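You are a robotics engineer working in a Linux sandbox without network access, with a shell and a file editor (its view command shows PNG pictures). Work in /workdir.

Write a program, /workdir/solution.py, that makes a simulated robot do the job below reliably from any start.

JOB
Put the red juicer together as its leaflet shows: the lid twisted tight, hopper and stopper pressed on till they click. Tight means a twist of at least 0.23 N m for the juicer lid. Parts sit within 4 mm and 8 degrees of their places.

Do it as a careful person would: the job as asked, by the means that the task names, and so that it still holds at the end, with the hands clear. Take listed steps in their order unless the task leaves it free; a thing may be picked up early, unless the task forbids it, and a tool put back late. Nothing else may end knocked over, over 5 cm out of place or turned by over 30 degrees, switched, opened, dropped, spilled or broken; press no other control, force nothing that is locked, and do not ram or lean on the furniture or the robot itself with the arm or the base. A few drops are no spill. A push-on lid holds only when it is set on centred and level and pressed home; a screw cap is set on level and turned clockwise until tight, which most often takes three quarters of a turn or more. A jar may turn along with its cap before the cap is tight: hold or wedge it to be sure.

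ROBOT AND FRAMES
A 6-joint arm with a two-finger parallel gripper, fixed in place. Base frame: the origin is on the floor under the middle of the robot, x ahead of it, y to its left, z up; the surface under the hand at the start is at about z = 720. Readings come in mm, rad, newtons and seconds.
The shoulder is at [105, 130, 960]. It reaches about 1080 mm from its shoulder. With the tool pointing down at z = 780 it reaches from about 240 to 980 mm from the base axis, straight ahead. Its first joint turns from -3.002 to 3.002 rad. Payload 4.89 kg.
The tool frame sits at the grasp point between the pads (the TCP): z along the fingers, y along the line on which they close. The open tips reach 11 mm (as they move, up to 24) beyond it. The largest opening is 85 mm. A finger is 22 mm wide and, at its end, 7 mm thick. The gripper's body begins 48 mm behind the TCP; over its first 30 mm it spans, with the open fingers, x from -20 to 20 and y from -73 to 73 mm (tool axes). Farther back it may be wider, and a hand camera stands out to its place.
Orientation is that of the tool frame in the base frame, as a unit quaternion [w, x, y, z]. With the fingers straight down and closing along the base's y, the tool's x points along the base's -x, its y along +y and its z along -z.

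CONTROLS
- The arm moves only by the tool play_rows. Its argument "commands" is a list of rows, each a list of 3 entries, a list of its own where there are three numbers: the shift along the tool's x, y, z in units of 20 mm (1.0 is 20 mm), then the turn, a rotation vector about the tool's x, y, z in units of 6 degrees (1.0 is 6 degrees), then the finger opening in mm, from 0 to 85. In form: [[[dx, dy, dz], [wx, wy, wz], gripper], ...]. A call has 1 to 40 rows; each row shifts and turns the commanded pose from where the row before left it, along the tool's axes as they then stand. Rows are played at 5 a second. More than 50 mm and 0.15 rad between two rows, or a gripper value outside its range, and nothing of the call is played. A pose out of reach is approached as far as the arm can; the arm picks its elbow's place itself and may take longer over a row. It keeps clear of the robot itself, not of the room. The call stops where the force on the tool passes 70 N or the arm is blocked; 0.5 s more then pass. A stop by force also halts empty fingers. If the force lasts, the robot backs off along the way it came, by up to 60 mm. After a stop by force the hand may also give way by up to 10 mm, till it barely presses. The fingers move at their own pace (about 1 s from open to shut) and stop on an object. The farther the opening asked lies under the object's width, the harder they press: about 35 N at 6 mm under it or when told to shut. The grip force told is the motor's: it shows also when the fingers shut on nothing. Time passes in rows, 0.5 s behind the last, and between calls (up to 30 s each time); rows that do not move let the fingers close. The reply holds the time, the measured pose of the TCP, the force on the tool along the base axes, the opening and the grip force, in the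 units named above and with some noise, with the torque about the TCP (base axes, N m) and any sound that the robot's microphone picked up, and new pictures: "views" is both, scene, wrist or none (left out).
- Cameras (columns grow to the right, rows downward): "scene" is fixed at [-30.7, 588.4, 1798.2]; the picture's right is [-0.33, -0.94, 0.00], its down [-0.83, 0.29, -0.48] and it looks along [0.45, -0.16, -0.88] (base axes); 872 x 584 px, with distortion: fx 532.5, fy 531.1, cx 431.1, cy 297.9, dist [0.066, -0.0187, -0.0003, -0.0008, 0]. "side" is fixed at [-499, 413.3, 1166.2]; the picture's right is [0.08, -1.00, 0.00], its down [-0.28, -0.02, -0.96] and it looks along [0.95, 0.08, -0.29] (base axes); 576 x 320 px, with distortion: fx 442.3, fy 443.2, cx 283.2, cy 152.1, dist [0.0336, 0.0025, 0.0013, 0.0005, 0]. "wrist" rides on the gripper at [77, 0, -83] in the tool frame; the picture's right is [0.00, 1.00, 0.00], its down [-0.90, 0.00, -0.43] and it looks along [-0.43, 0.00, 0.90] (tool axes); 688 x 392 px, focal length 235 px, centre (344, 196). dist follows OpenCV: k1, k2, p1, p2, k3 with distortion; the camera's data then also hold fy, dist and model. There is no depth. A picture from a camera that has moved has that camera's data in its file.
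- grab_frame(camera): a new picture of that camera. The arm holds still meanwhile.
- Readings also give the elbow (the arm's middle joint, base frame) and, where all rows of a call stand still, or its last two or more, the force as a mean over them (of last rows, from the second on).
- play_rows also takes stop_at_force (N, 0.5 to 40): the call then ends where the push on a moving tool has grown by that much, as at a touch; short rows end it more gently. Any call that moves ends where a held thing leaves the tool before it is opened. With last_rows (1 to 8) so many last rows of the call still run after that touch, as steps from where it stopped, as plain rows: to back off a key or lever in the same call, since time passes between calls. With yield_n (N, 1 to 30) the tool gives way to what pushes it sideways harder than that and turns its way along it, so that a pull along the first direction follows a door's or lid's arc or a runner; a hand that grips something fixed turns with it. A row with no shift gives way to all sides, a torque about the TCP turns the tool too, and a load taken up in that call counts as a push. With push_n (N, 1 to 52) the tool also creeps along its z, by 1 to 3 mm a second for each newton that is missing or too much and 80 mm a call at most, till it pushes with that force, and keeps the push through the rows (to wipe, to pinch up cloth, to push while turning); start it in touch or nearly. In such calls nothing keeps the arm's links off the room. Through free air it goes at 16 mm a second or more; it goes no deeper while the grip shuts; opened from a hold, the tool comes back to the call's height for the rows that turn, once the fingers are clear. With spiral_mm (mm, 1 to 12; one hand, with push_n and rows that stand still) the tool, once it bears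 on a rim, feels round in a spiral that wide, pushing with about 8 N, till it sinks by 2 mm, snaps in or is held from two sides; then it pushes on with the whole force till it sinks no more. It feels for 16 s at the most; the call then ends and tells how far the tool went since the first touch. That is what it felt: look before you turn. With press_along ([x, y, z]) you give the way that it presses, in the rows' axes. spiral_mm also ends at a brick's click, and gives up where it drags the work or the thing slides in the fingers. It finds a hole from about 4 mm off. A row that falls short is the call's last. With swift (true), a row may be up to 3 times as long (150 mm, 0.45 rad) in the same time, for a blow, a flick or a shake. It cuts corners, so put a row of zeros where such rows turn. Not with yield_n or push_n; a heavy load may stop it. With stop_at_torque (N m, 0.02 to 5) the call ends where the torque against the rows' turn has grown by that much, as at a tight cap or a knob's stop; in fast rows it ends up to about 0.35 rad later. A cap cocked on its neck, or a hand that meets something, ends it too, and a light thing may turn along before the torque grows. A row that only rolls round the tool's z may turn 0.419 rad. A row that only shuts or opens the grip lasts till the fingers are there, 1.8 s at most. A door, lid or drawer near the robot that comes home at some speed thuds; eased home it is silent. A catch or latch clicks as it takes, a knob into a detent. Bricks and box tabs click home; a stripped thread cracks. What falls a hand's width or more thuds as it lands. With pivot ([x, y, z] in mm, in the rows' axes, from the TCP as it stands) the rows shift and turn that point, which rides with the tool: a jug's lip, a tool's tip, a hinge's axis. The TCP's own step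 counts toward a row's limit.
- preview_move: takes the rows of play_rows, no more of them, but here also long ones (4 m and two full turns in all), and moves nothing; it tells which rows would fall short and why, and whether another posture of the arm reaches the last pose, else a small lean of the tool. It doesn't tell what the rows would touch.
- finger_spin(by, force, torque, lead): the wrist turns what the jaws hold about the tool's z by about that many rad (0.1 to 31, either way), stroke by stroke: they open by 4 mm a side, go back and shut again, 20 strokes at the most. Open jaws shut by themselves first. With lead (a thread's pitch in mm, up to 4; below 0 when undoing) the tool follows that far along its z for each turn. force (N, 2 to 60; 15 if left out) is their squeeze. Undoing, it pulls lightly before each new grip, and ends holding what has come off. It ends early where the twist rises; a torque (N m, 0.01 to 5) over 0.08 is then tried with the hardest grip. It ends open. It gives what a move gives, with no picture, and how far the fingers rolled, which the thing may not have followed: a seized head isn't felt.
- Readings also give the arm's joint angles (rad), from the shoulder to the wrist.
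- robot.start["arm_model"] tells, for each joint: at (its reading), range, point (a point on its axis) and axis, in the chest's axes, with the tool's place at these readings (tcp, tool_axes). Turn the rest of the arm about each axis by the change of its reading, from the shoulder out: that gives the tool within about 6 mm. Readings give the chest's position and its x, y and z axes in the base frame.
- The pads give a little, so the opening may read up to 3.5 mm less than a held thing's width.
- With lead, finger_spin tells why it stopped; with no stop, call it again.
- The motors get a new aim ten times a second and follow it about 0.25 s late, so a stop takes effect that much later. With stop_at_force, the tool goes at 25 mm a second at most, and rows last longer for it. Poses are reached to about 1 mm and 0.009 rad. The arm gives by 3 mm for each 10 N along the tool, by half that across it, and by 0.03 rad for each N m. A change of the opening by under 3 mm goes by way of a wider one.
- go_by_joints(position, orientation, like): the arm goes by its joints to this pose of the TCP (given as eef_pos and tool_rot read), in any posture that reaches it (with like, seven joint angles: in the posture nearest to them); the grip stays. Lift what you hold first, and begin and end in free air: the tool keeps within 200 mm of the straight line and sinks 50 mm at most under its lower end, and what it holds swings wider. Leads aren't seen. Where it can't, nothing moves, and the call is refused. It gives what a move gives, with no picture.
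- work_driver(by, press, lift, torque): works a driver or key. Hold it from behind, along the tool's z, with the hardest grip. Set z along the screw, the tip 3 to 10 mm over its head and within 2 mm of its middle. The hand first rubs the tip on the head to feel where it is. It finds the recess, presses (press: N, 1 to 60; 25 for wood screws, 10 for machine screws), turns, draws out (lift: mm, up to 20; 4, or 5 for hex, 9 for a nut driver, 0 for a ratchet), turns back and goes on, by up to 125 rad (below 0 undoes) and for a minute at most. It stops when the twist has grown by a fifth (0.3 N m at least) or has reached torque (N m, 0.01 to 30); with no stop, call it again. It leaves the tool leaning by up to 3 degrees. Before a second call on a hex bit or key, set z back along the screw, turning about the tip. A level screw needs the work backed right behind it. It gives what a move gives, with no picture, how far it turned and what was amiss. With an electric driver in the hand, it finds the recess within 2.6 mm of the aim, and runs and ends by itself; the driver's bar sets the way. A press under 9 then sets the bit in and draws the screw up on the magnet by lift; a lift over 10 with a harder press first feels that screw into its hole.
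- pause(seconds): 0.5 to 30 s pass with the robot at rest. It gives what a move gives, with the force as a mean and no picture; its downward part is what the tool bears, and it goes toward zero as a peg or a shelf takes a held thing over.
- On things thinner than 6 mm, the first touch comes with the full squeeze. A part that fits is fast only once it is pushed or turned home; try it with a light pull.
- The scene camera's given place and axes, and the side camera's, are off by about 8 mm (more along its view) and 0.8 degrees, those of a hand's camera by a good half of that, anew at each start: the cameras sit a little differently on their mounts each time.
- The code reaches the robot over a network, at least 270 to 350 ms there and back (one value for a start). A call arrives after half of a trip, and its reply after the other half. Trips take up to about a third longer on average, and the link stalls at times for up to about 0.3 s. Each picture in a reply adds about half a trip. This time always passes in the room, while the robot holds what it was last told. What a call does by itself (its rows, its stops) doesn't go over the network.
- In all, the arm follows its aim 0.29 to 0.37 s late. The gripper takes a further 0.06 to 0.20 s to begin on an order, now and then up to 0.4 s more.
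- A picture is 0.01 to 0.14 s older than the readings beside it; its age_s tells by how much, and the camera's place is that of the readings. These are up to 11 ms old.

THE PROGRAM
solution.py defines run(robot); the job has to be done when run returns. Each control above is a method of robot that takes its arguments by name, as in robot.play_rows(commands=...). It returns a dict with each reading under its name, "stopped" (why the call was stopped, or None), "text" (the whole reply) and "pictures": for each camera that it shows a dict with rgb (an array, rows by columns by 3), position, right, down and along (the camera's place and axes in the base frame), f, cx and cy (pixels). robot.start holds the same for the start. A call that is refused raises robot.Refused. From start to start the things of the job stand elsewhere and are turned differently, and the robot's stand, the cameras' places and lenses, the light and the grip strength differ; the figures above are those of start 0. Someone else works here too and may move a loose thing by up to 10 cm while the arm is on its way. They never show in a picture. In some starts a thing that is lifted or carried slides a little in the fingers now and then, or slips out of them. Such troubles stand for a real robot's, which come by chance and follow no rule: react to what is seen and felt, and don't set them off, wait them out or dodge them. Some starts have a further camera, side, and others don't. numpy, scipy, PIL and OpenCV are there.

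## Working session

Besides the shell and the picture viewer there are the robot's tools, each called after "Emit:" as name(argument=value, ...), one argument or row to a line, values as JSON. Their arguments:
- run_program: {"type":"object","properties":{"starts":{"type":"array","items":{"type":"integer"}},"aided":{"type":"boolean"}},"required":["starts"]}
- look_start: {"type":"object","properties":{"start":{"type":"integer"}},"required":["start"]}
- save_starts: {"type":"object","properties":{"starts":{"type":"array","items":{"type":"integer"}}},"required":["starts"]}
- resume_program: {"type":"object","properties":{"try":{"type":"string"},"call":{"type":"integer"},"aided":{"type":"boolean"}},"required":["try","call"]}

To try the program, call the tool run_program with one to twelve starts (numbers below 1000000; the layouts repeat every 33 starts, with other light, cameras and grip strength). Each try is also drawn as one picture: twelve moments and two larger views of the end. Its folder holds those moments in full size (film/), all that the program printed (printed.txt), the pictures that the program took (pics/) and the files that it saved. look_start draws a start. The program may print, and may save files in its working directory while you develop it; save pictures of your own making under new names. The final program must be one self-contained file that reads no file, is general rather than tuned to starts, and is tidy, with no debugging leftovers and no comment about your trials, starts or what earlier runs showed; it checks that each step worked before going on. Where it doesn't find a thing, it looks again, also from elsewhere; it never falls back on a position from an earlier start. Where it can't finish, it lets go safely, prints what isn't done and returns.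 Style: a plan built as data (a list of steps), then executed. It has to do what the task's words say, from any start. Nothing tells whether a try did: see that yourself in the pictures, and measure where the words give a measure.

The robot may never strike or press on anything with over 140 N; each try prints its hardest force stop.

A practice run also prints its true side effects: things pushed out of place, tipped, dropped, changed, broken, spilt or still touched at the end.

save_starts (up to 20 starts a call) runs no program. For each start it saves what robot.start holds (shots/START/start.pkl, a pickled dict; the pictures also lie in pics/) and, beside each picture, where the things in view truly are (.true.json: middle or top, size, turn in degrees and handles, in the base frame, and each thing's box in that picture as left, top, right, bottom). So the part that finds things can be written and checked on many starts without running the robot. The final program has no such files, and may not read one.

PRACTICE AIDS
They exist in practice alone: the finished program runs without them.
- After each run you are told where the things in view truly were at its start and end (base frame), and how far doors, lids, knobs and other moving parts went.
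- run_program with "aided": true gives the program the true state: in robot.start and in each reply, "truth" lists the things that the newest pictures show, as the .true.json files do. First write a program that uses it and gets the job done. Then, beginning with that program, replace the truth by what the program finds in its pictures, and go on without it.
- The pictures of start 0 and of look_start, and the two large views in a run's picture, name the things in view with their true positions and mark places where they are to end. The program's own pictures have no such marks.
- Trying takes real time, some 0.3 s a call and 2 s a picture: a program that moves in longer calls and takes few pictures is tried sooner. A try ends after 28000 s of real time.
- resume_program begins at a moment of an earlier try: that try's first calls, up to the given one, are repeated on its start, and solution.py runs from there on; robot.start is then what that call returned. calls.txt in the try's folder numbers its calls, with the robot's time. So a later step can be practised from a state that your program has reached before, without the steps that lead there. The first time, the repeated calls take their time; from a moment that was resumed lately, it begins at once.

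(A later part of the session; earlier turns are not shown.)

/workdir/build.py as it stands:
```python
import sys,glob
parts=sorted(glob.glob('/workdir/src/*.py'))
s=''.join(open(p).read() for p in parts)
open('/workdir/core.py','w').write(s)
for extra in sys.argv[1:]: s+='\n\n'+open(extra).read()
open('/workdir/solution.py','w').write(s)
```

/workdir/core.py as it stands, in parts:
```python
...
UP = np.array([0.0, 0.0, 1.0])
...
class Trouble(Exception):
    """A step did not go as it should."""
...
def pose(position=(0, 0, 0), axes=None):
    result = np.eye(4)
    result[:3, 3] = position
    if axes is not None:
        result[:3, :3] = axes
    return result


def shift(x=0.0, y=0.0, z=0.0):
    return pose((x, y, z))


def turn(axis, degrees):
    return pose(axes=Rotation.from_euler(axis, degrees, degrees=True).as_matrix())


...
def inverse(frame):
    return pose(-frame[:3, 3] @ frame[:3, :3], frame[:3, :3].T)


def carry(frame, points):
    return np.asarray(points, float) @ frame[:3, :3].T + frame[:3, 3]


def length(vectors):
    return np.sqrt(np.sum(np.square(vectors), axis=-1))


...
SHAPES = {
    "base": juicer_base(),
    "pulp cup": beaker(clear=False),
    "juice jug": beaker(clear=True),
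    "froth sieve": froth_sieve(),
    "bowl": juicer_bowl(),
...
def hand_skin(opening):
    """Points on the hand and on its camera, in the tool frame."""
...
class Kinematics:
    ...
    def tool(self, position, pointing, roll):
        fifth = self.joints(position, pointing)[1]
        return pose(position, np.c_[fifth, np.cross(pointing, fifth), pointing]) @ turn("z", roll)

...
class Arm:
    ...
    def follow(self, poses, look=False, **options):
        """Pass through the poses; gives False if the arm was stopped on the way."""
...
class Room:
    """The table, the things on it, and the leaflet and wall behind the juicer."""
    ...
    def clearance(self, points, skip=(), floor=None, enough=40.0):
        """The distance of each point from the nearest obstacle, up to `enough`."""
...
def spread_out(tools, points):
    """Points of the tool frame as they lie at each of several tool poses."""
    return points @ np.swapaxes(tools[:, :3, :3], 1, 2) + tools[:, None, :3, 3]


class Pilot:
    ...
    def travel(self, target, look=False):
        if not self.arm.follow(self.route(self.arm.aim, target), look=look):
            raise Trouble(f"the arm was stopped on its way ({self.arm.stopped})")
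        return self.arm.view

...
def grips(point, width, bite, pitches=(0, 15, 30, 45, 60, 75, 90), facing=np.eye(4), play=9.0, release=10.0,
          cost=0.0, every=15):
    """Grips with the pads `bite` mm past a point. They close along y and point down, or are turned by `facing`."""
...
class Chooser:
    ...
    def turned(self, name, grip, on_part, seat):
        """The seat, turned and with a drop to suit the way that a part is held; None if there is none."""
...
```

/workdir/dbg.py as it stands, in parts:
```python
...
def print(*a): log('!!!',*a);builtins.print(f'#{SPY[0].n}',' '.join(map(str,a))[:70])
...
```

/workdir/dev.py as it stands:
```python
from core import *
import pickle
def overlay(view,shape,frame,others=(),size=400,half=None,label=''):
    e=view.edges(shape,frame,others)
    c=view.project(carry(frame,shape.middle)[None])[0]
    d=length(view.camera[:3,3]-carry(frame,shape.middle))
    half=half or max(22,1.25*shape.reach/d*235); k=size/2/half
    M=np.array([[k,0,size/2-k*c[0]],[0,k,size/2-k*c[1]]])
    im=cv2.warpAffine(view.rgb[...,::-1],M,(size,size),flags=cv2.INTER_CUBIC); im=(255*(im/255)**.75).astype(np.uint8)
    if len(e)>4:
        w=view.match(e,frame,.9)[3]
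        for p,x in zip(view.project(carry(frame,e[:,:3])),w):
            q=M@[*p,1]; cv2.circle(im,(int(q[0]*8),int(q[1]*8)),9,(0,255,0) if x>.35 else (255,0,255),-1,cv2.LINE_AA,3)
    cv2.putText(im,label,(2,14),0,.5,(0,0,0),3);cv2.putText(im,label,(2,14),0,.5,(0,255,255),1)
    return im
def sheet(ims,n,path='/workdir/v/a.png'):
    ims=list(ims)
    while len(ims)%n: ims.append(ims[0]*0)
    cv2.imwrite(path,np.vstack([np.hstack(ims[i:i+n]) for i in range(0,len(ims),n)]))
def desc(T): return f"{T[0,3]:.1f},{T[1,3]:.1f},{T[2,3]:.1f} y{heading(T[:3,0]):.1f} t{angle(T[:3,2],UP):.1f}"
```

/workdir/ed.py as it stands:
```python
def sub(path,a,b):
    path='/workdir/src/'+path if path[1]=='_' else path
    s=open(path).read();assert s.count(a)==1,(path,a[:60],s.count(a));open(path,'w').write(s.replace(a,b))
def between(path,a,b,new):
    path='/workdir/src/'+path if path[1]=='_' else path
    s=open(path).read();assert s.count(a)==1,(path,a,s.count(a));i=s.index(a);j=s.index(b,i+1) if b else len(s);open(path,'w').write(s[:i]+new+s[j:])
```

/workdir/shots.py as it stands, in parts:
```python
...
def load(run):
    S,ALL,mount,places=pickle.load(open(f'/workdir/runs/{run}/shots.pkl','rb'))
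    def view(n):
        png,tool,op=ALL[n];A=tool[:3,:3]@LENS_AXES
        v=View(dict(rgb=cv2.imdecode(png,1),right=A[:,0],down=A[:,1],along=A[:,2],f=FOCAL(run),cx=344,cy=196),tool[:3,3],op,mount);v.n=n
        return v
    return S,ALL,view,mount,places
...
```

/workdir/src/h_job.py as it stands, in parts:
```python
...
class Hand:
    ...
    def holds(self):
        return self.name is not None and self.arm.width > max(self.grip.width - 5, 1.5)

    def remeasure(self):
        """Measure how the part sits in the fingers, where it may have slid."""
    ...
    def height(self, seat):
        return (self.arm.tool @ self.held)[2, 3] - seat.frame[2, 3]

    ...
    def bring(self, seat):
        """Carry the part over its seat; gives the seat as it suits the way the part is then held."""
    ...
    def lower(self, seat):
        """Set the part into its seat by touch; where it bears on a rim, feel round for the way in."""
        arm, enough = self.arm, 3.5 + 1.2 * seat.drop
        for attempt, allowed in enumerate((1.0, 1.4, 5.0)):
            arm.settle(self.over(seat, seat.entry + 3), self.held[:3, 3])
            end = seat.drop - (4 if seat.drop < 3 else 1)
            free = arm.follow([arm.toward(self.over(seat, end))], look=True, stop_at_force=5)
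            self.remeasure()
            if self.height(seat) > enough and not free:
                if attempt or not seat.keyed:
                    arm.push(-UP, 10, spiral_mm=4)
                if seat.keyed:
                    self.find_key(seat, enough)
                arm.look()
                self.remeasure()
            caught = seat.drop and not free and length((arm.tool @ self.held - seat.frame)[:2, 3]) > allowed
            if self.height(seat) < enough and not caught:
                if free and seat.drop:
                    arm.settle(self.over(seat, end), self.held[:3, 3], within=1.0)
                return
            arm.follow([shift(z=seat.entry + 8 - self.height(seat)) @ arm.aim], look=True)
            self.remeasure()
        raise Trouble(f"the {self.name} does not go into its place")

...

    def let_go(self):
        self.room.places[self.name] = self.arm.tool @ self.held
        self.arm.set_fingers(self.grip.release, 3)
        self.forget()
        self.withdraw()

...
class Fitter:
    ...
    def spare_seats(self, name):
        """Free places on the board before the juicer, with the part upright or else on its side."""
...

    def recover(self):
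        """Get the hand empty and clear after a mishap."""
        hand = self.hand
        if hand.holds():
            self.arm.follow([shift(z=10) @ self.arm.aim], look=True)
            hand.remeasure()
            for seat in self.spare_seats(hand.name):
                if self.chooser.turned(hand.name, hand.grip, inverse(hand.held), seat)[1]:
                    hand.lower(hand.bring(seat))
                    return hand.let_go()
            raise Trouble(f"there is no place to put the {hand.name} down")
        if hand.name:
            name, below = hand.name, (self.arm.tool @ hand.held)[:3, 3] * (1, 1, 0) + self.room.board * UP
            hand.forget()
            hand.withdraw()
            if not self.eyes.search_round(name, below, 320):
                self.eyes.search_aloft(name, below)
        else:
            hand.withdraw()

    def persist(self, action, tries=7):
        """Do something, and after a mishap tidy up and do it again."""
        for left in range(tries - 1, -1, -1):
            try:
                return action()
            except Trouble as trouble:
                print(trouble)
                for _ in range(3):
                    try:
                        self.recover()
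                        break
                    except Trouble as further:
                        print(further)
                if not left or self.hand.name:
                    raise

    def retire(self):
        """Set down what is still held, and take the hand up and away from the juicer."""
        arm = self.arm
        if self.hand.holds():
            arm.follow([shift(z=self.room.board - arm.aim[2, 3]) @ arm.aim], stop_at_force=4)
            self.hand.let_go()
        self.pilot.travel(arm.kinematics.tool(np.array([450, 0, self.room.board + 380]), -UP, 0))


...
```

```bash
cd /workdir; grep -n -A60 '===== stopper' runs/018_start96/log.txt | cut -d- -f2- | cut -c1-190 | sed -n 2,48p; echo; grep -B7 -A1 '#51 ' runs/018_start83/log.txt | cut -c1-190; grep -B6 -A1 '#62 ' runs/018_start83/log.txt | cut -c1-190
```

```text
  #202 play16P  [410.3,466.8,789.7]F[0.6,0.0,-0.1] w85.1
  #203 play15P  [426.2,473.7,791.1]F[-0.3,0.1,0.0] w85.1
measure stopper 422.2,464.2,724.1 y-0 t0.5 0.15
search_round stopper [422. 464. 736.] 180 True 423.5,466.9,737.6 y57 t90.0
  #204 play2P  [433.6,486.6,793.0]F[0.8,-0.5,0.0] w85.1
  #205 play12P  [425.7,491.4,792.0]F[0.9,0.3,0.3] w85.1
measure stopper 423.5,466.6,738.3 y-119 t91.6 0.51
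  #206 play21P  [668.9,411.0,1003.1]F[-0.4,-0.2,-0.4] w85.1
  #207 play6P  [709.7,443.9,1001.8]F[0.5,-0.3,-0.7] w85.1
spout 605.4,508.4,863.1 y-45 t0.0 -45.111097476219605
pick stopper w18.6 pitch75 roll-19
  #208 play28P  [440.2,500.7,803.9]F[0.1,0.5,0.6] w32.4
measure stopper 423.4,466.7,738.2 y-119 t90.9 0.49
  #209 play1 stop6 [438.4,490.1,764.3]F[0.5,-0.5,0.9] w32.4
  #210 play2P stop6 [434.8,488.2,756.9]F[-0.3,0.2,0.2] w32.4
  #211 play4  [434.8,488.2,756.9]F[-0.8,0.2,0.3] w18.8
  #212 play3P  [435.6,486.7,791.3]F[0.1,0.1,-0.4] w18.8
inhand [-0.2,0.1,-0.1]r[-0.1,0.9,-0.0] at 423.8,465.5,773.1 y-119 t91.5 0.42
  #213 play25P  [663.3,422.5,923.0]F[-0.4,-0.2,0.4] w18.8
inhand [1.3,0.3,0.6]r[-0.1,1.0,-0.0] at 673.2,440.4,900.0 y60 t0.1 0.5
lower 673.5,440.0,873.6 y60 t0.0 drop 2.0
  #214 play2 stop6 [663.6,422.7,907.3]F[0.1,0.1,-0.9] w18.8
  #215 play2P stop5 [663.4,422.3,905.5]F[-0.4,0.6,-0.3] w18.8 stopped in row 1: FORCE
inhand [1.9,0.3,0.7]r[-0.2,1.1,-0.0] at 673.7,440.6,882.6 y60 t0.2 0.3
  #216 play8 push10 spir4 [667.2,424.2,899.6]F[-11.6,-1.0,6.5]T[0.08,0.07,0.21] w18.8 the tool went since the first touch: [3.7, 1.7, 0.2]
  #217 play2P  [667.3,424.2,899.6]F[-11.0,-0.8,6.5]T[0.07,0.04,0.21] w18.8
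inhand [2.1,0.4,0.7]r[-0.3,1.4,-0.0] at 677.8,442.6,876.7 y59 t0.4 0.43
  #218 play2P  [667.7,425.1,906.5]F[-10.4,0.5,-6.2]T[-0.07,0.25,0.19] w18.8
inhand [-2.8,0.4,-1.2]r[-0.1,8.0,0.0] at 675.3,439.1,881.4 y59 t7.9 0.2
  #219 play2 stop6 [665.7,422.8,908.4]F[-5.9,-1.5,-3.3]T[-0.11,0.14,0.11] w18.8
  #220 play2 stop6 [665.7,422.8,908.7]F[0.8,-0.3,-0.8] w18.8
  #221 play2 stop6 [664.1,423.6,907.4]F[-0.1,1.4,0.1] w18.8
  #222 play2P stop5 [664.0,423.1,902.9]F[-0.1,-1.2,-0.6] w18.8 stopped in row 2: FORCE
inhand [-2.9,0.4,-1.1]r[-0.2,8.3,0.0] at 673.3,440.0,880.3 y60 t0.1 0.32
  #223 play8 push10 spir4 [664.3,424.9,896.1]F[-1.4,-9.8,5.6] w18.8 the tool went since the first touch: [-0.1, 1.9, -0.2]
  #224 play2P  [664.3,424.9,896.1]F[-2.0,-9.6,6.1] w18.8
inhand [-1.8,0.5,-13.4]r[0.1,-5.8,0.0] at 675.9,444.5,861.9 y58 t15.1 0.44
  #225 play2P  [664.8,429.0,922.5]F[-1.0,-0.6,0.4] w18.8
inhand [3.7,0.6,-18.3]r[0.1,-16.0,0.0] at 679.4,454.1,884.4 y59 t25.4 0.13
  #226 play5 stop6 [668.8,430.6,931.3]F[-0.2,0.2,-0.9] w18.8
  #227 play2 stop6 [669.2,431.7,931.1]F[0.1,0.1,-0.5] w18.8
  #228 play2P stop5 [668.6,431.5,924.3]F[-0.1,-0.2,-0.1] w18.8 stopped in row 2: FORCE
inhand [-11.9,0.3,-15.8]r[-0.2,9.7,0.0] at 666.3,427.8,884.1 y60 t25.6 0.15
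  #229 play8 push10 spir4 [668.4,429.8,905.7]F[-0.3,-0.6,0.9] w18.8 the tool went since the first touch: [0.2, -1.6, -5.1] stopped in row 8: it sank and bears again, or is held from two side
  #230 play2P  [668.4,429.8,905.9]F[0.2,-0.4,0.9] w18.8
inhand [-16.5,-2.1,-18.1]r[1.1,-2.4,-0.1] at 666.0,420.8,864.7 y60 t12.9 0.3
  #231 play2P  [668.2,430.0,930.3]F[0.6,0.1,-0.1] w18.8

  #46 play8P  [705.8,345.3,861.3]F[0.4,0.1,0.1] w78.2
measure juice jug 705.3,346.0,728.6 y117 t0.0 0.68
  #47 play1 stop6 [704.8,346.3,820.8]F[-0.9,-0.1,-0.2] w78.2
  #48 play2P stop6 [705.0,346.1,814.6]F[-0.4,-0.2,-0.3] w78.2
  #49 play4  [705.1,346.2,815.0]F[-0.2,-0.2,3.4] w58.2
  #50 play3P  [706.2,347.6,849.7]F[-0.2,0.0,-0.2] w58.2
inhand [-0.5,0.3,-1.9]r[-0.1,0.0,0.7] at 705.8,346.9,762.6 y118 t0.1 0.63
  #51 play28P  [706.0,347.5,849.8]F[0.4,-0.4,-1.0] w0.0 stopped in row 1: the held thing left the tool
!!! the arm was stopped on its way (stopped in row 1: the held thing left the tool; the commanded pose is now the measured one)
measure juice jug 705.3,345.8,728.4 y117 t0.0 0.63
  #58 play1 stop6 [704.0,345.3,824.1]F[-0.6,0.2,0.4] w78.0
  #59 play2P stop6 [707.2,345.6,811.7]F[0.7,0.3,0.2] w78.0
  #60 play4  [707.1,345.6,812.0]F[-0.2,0.0,0.2] w58.0
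  #61 play3P  [708.0,344.8,848.0]F[-0.6,-0.5,-0.1] w58.5
inhand [0.5,1.2,-2.6]r[0.2,0.3,-0.0] at 706.7,344.9,760.2 y117 t0.2 0.55
  #62 play29P  [707.9,344.8,847.3]F[-0.9,-0.2,0.5] w0.1 stopped in row 1: the held thing left the tool
!!! the arm was stopped on its way (stopped in row 1: the held thing left the tool; the commanded pose is now the measured one)
```

```bash
cd /workdir; grep -A18 'aside stopper' runs/018_start96/log.txt | cut -c1-150; for r in runs/01[4-8]_*; do if grep -q 'aside stopper' $r/log.txt; then echo $r $(grep -A18 'aside stopper' $r/log.txt | grep 'pick\|^lowered' | tr '\n' ' ') '->' $(grep -A4 '===== stopper' $r/log.txt | grep -m1 measure); fi; done; for r in runs/01[4-8]_*; do awk '/^===== /{p=($0~/stopper/)} p&&/^pick/{printf "%s",$4} p&&/spir/{printf "S"} p&&/push[123]/&&!/spir/{printf "P"} END{printf " "}' $r/log.txt; done; echo; for r in runs/018_*; do grep '^measure \(pulp\|froth\)' $r/log.txt | tail -2 | awk '{printf "%s ",$NF}'; grep 'SITS \(pulp\|froth\)' $r/log.txt | tail -4 | sed -n '1p;4p' | sed 's/SITS [a-z]* [a-z]* //;s/ tilt.*//' | tr '\n' ' '; echo; done
```

```text
!!! aside stopper
pick stopper w18.6 pitch0 roll23
  #18 play4P  [658.8,630.5,812.8]F[-0.4,0.1,0.1] w32.9
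measure stopper 658.5,631.8,727.3 y-45 t0.0 0.58
  #19 play1 stop6 [659.0,631.1,774.1]F[-0.4,0.5,-0.6] w32.9
  #20 play2P stop6 [658.0,631.7,766.5]F[-0.2,-0.6,-0.1] w32.9
  #21 play4  [658.0,631.7,766.7]F[1.0,-0.2,0.5] w18.4
  #22 play3P  [657.1,632.2,801.7]F[-0.9,-0.1,-0.7] w18.4
inhand [0.3,0.6,-1.4]r[-0.8,0.2,-0.1] at 657.5,632.5,762.0 y-45 t1.1 0.55
  #23 play19P  [424.9,460.1,785.2]F[-0.4,0.0,0.2] w18.4
inhand [4.4,7.8,-5.2]r[25.5,-14.9,-0.1] at 429.1,468.6,741.8 y-3 t30.1 0.52
  #24 play6P  [428.6,477.5,789.4]F[0.6,0.9,1.5] w18.4
inhand [4.4,7.8,-4.9]r[25.8,-15.2,-0.1] at 421.8,465.9,747.4 y-0 t0.5 0.52
lower 422.5,464.9,728.1 y0 t0.0 drop 0.0
  #25 play2 stop6 [430.1,476.0,775.3]F[0.4,0.5,0.3] w18.4
  #26 play2P stop5 [429.3,476.3,766.1]F[-0.1,-0.4,-0.2] w18.4
inhand [4.3,7.7,-5.0]r[26.2,-15.4,-0.1] at 422.2,464.2,724.1 y-0 t0.5 0.42
lowered [-0.3,-0.7,-4.0]r[0.2,-0.5,-0.1]
  #27 play3  [429.5,476.3,766.2]F[0.0,0.3,-0.3] w27.2
runs/015_start53 pick stopper w18.6 pitch29 roll93 ->
runs/015_start63 pick stopper w18.6 pitch0 roll19 lowered [0.7,-0.0,-0.1]r[0.0,-0.5,-0.1] -> measure stopper 423.1,464.8,728.0 y4 t0.0 0.66
runs/016_start67 pick stopper w18.6 pitch0 roll4 lowered [1.1,-0.5,-0.4]r[-0.7,0.2,0.2] -> measure stopper 550.0,308.4,727.7 y0 t0.7 0.34
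runs/016_start86 pick stopper w18.6 pitch31 roll93 lowered [-0.4,0.0,0.2]r[-0.3,-0.1,-0.1] -> measure stopper 532.1,392.9,728.3 y-0 t4.8 0.6
runs/017_start67 pick stopper w18.6 pitch0 roll4 lowered [0.0,0.5,-0.9]r[-0.3,-0.0,0.1] ->
runs/018_start67 pick stopper w18.6 pitch0 roll4 lowered [0.4,-0.0,-0.5]r[-0.3,0.2,0.0] -> measure stopper 548.8,308.9,727.8 y0 t0.0 0.62
runs/018_start96 pick stopper w18.6 pitch0 roll23 lowered [-0.3,-0.7,-4.0]r[0.2,-0.5,-0.1] -> measure stopper 422.2,464.2,724.1 y-0 t0.5 0.15
pitch12 pitch12 pitch12 pitch12 pitch12  pitch12 pitch12  pitch12 pitch12 pitch12 pitch12 pitch12 pitch12 pitch12  pitch12S pitch12 pitch12pitch12S  pitch12 pitch12  pitch12S pitch12  pitch12 pitch12 pitch12 pitch12 pitch12 pitch12 pitch12S pitch12 pitch12  pitch12S pitch12 pitch12 pitch12 pitch12 pitch12S pitch12 pitch12 pitch12S pitch12 pitch12 pitch12S pitch12 pitch12 pitch12 pitch12 pitch12 pitch12 pitch12S pitch12S pitch12S pitch12 pitch75SSS 
0.69 0.66 True [-0.6  0.6 -0.4] True [-0.9  0.2 -0.7] 
0.68 0.66 True [-0.5  1.7 -0.5] True [ 0.2 -0.1 -0.2] 
0.57 0.49 True [ 1.5  1.7 -0.1] True [-0.8  0.4  0.2] 
0.63 0.63 True [ 0.5  0.2 -0.3] True [ 0.6  1.5 -0.9] 
0.52 0.57 True [-1.  -0.1 -0.8] True [ 2.  -0.3  0.7] 
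0.53 0.47 True [ 0.5  0.7 -0. ] True [ 0.9  1.6 -0.3] 
0.65 0.56 True [ 0.8  0.9 -0.3] True [-0.1  0.8  0. ] 
0.68 0.61 True [-0.4  1.2 -0.7] True [0.4 0.1 0. ] 
0.7 0.68 True [ 0.1  0.9 -0.5] True [-0.3 -0.4  0.2] 
0.68 0.69 True [ 0.2  0.5 -0.5] True [-0.8 -0.   0.1] 
0.68 0.7 True [-0.4  1.1 -0.3] True [ 0.2 -0.6  0.4] 
0.65 0.73 True [-0.9  0.8  0.8] True [ 0.8 -0.8  0.4] 
```

```bash
cd /workdir; cat > /tmp/e6.py <<'EOF'
from ed import *
sub('h_job.py','''            caught = seat.drop and not free and length((arm.tool @ self.held - seat.frame)[:2, 3]) > allowed
''','''            on_rim = seat.drop and not free and self.height(seat) > seat.entry - 2.5
            caught = on_rim and length((arm.tool @ self.held - seat.frame)[:2, 3]) > allowed
''')
sub('h_job.py','''    def let_go(self):''','''    def lay_down(self):
        """Lower the part, however it is held, till it touches, and let it go."""
        arm = self.arm
        arm.follow([shift(z=self.room.board - arm.aim[2, 3]) @ arm.aim], stop_at_force=4)
        self.let_go()

    def let_go(self):''')
between('h_job.py','    def recover(self):','''        if hand.name:
            name, below''','''    def put_back(self, upright):
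        """Take the held part to a free place, and stand it up there if that is asked and can be done."""
        hand = self.hand
        self.arm.follow([shift(z=10) @ self.arm.aim], look=True)
        hand.remeasure()
        seats = list(self.spare_seats(hand.name))
        if not seats:
            raise Trouble(f"there is no place to put the {hand.name} down")
        for seat in seats if upright else ():
            if self.chooser.turned(hand.name, hand.grip, inverse(hand.held), seat)[1]:
                hand.lower(hand.bring(seat))
                return hand.let_go()
        spot = seats[0].frame[:3, 3] - carry(pose(axes=self.arm.kinematics.tool(seats[0].frame[:3, 3], -UP, 0)[:3, :3]),
                                             self.pilot.load.mean(axis=0))
        self.pilot.travel(self.arm.kinematics.tool(spot + (SHAPES[hand.name].reach + 30) * UP, -UP, 0))
        hand.lay_down()

    def recover(self, first):
        """Get the hand empty and clear after a mishap."""
        hand = self.hand
        if hand.holds():
            self.put_back(upright=first)
''')
sub('h_job.py','''        if hand.name:
            name, below''','''        elif hand.name:
            name, below''')
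sub('h_job.py','''        spot = seats[0].frame[:3, 3] - carry(pose(axes=self.arm.kinematics.tool(seats[0].frame[:3, 3], -UP, 0)[:3, :3]),
                                             self.pilot.load.mean(axis=0))
        self.pilot.travel(self.arm.kinematics.tool(spot + (SHAPES[hand.name].reach + 30) * UP, -UP, 0))
''','''        over = self.arm.kinematics.tool(seats[0].frame[:3, 3] + (SHAPES[hand.name].reach + 40) * UP, -UP, 0)
        self.pilot.travel(over @ shift(*-self.pilot.load.mean(axis=0)))
''')
sub('h_job.py','''                for _ in range(3):
                    try:
                        self.recover()''','''                for attempt in range(3):
                    try:
                        self.recover(first=not attempt)''')
sub('h_job.py','''        arm = self.arm
        if self.hand.holds():
            arm.follow([shift(z=self.room.board - arm.aim[2, 3]) @ arm.aim], stop_at_force=4)
            self.hand.let_go()
        self.pilot.travel(arm.kinematics.tool(''','''        if self.hand.holds():
            self.hand.lay_down()
        self.pilot.travel(self.arm.kinematics.tool(''')
EOF
PYTHONPATH=. python3 /tmp/e6.py; python3 build.py dbg.py; grep -n -A34 'def put_back' src/h_job.py; awk 'length>120{print FILENAME": "FNR}' src/*.py; grep -l 'hardest press\|LEANT' runs/01[678]*/log.txt runs/01[678]*/printed.txt; grep -B2 -A2 'aside hub' runs/018_start9[14]/log.txt | cut -c1-140
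```

```text
363:    def put_back(self, upright):
364-        """Take the held part to a free place, and stand it up there if that is asked and can be done."""
365-        hand = self.hand
366-        self.arm.follow([shift(z=10) @ self.arm.aim], look=True)
367-        hand.remeasure()
368-        seats = list(self.spare_seats(hand.name))
369-        if not seats:
370-            raise Trouble(f"there is no place to put the {hand.name} down")
371-        for seat in seats if upright else ():
372-            if self.chooser.turned(hand.name, hand.grip, inverse(hand.held), seat)[1]:
373-                hand.lower(hand.bring(seat))
374-                return hand.let_go()
375-        over = self.arm.kinematics.tool(seats[0].frame[:3, 3] + (SHAPES[hand.name].reach + 40) * UP, -UP, 0)
376-        self.pilot.travel(over @ shift(*-self.pilot.load.mean(axis=0)))
377-        hand.lay_down()
378-
379-    def recover(self, first):
380-        """Get the hand empty and clear after a mishap."""
381-        hand = self.hand
382-        if hand.holds():
383-            self.put_back(upright=first)
384-        elif hand.name:
385-            name, below = hand.name, (self.arm.tool @ hand.held)[:3, 3] * (1, 1, 0) + self.room.board * UP
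386-            hand.forget()
387-            hand.withdraw()
388-            if not self.eyes.search_round(name, below, 320):
389-                self.eyes.search_aloft(name, below)
390-        else:
391-            hand.withdraw()
392-
393-    def persist(self, action, tries=7):
394-        """Do something, and after a mishap tidy up and do it again."""
395-        for left in range(tries - 1, -1, -1):
396-            try:
397-                return action()
runs/018_start91/log.txt-  #85 play25P  [387.4,479.4,813.3]F[-0.2,-0.2,0.1] w85.3
runs/018_start91/log.txt-measure hub seal 398.2,491.6,727.7 y-45 t0.0 0.61
runs/018_start91/log.txt:!!! aside hub seal
runs/018_start91/log.txt-pick hub seal w37.4 pitch8 roll45
runs/018_start91/log.txt-  #86 play18P  [387.4,491.8,805.3]F[-0.1,0.1,-0.2] w51.5
--
runs/018_start94/log.txt-measure hub seal 591.8,506.7,884.3 y-159 t57.7 0.63
runs/018_start94/log.txt-SITS hub seal False [-11.1 -14.5  14. ] tilt 57.7 yaw -114.4 click False
runs/018_start94/log.txt:!!! aside hub seal
runs/018_start94/log.txt-pick hub seal w37.4 pitch65 roll-155
runs/018_start94/log.txt-  #112 play40  [593.2,508.9,959.7]F[-0.6,-0.8,0.0] w48.2
```

```bash
cd /workdir; cat > t27.py <<'EOF'
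from dev import *
room=Room();room.places={'bowl':np.eye(4)}
for rho in (29,33,37):
  for op in (40,43,46,48.4):
    hand=hand_skin(op);best=[]
    for pitch in range(0,70,5):
      for bite in (3.5,):
        g=grips((0,0,9),37.4,bite,(pitch,))
        for gg in g:
          T=shift(0,rho,4)@np.array([turn('z',y)@gg.frame for y in range(0,360,6)])
          c=room.clearance(spread_out(T,hand),floor=-99).min(1);i=c.argmax()
          best.append((round(float(c[i]),1),pitch,i*6))
    print(rho,op,sorted(best)[::-1][:4])
EOF
python3 t27.py
```

```text
29 40 [(0.0, 30, np.int64(90)), (0.0, 25, np.int64(270)), (0.0, 25, np.int64(90)), (-1.0, 40, np.int64(258))]
29 43 [(-0.5, 35, np.int64(72)), (-0.5, 30, np.int64(90)), (-0.5, 20, np.int64(246)), (-0.5, 20, np.int64(66))]
29 46 [(-1.0, 40, np.int64(66)), (-1.0, 35, np.int64(234)), (-1.0, 35, np.int64(54)), (-1.0, 30, np.int64(234))]
29 48.4 [(-0.5, 35, np.int64(72)), (-0.5, 10, np.int64(270)), (-0.5, 10, np.int64(90)), (-1.0, 50, np.int64(264))]
33 40 [(-1.0, 40, np.int64(264)), (-1.0, 40, np.int64(84)), (-1.0, 35, np.int64(264)), (-1.0, 35, np.int64(72))]
33 43 [(-0.5, 35, np.int64(90)), (-1.0, 45, np.int64(252)), (-1.0, 45, np.int64(72)), (-1.0, 35, np.int64(270))]
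33 46 [(-1.0, 50, np.int64(78)), (-1.0, 45, np.int64(246)), (-1.0, 45, np.int64(66)), (-1.0, 40, np.int64(258))]
33 48.4 [(-1.0, 55, np.int64(258)), (-1.0, 55, np.int64(78)), (-1.0, 45, np.int64(270)), (-1.0, 45, np.int64(90))]
37 40 [(-1.0, 40, np.int64(264)), (-1.0, 40, np.int64(84)), (-1.0, 35, np.int64(246)), (-1.0, 35, np.int64(66))]
37 43 [(-1.0, 45, np.int64(90)), (-1.0, 40, np.int64(66)), (-1.0, 30, np.int64(270)), (-1.0, 30, np.int64(90))]
37 46 [(-1.0, 50, np.int64(270)), (-1.0, 50, np.int64(6)), (-1.0, 45, np.int64(18)), (-1.0, 45, np.int64(18))]
37 48.4 [(-0.5, 25, np.int64(186)), (-0.5, 25, np.int64(6)), (-1.0, 55, np.int64(270)), (-1.0, 55, np.int64(90))]
```

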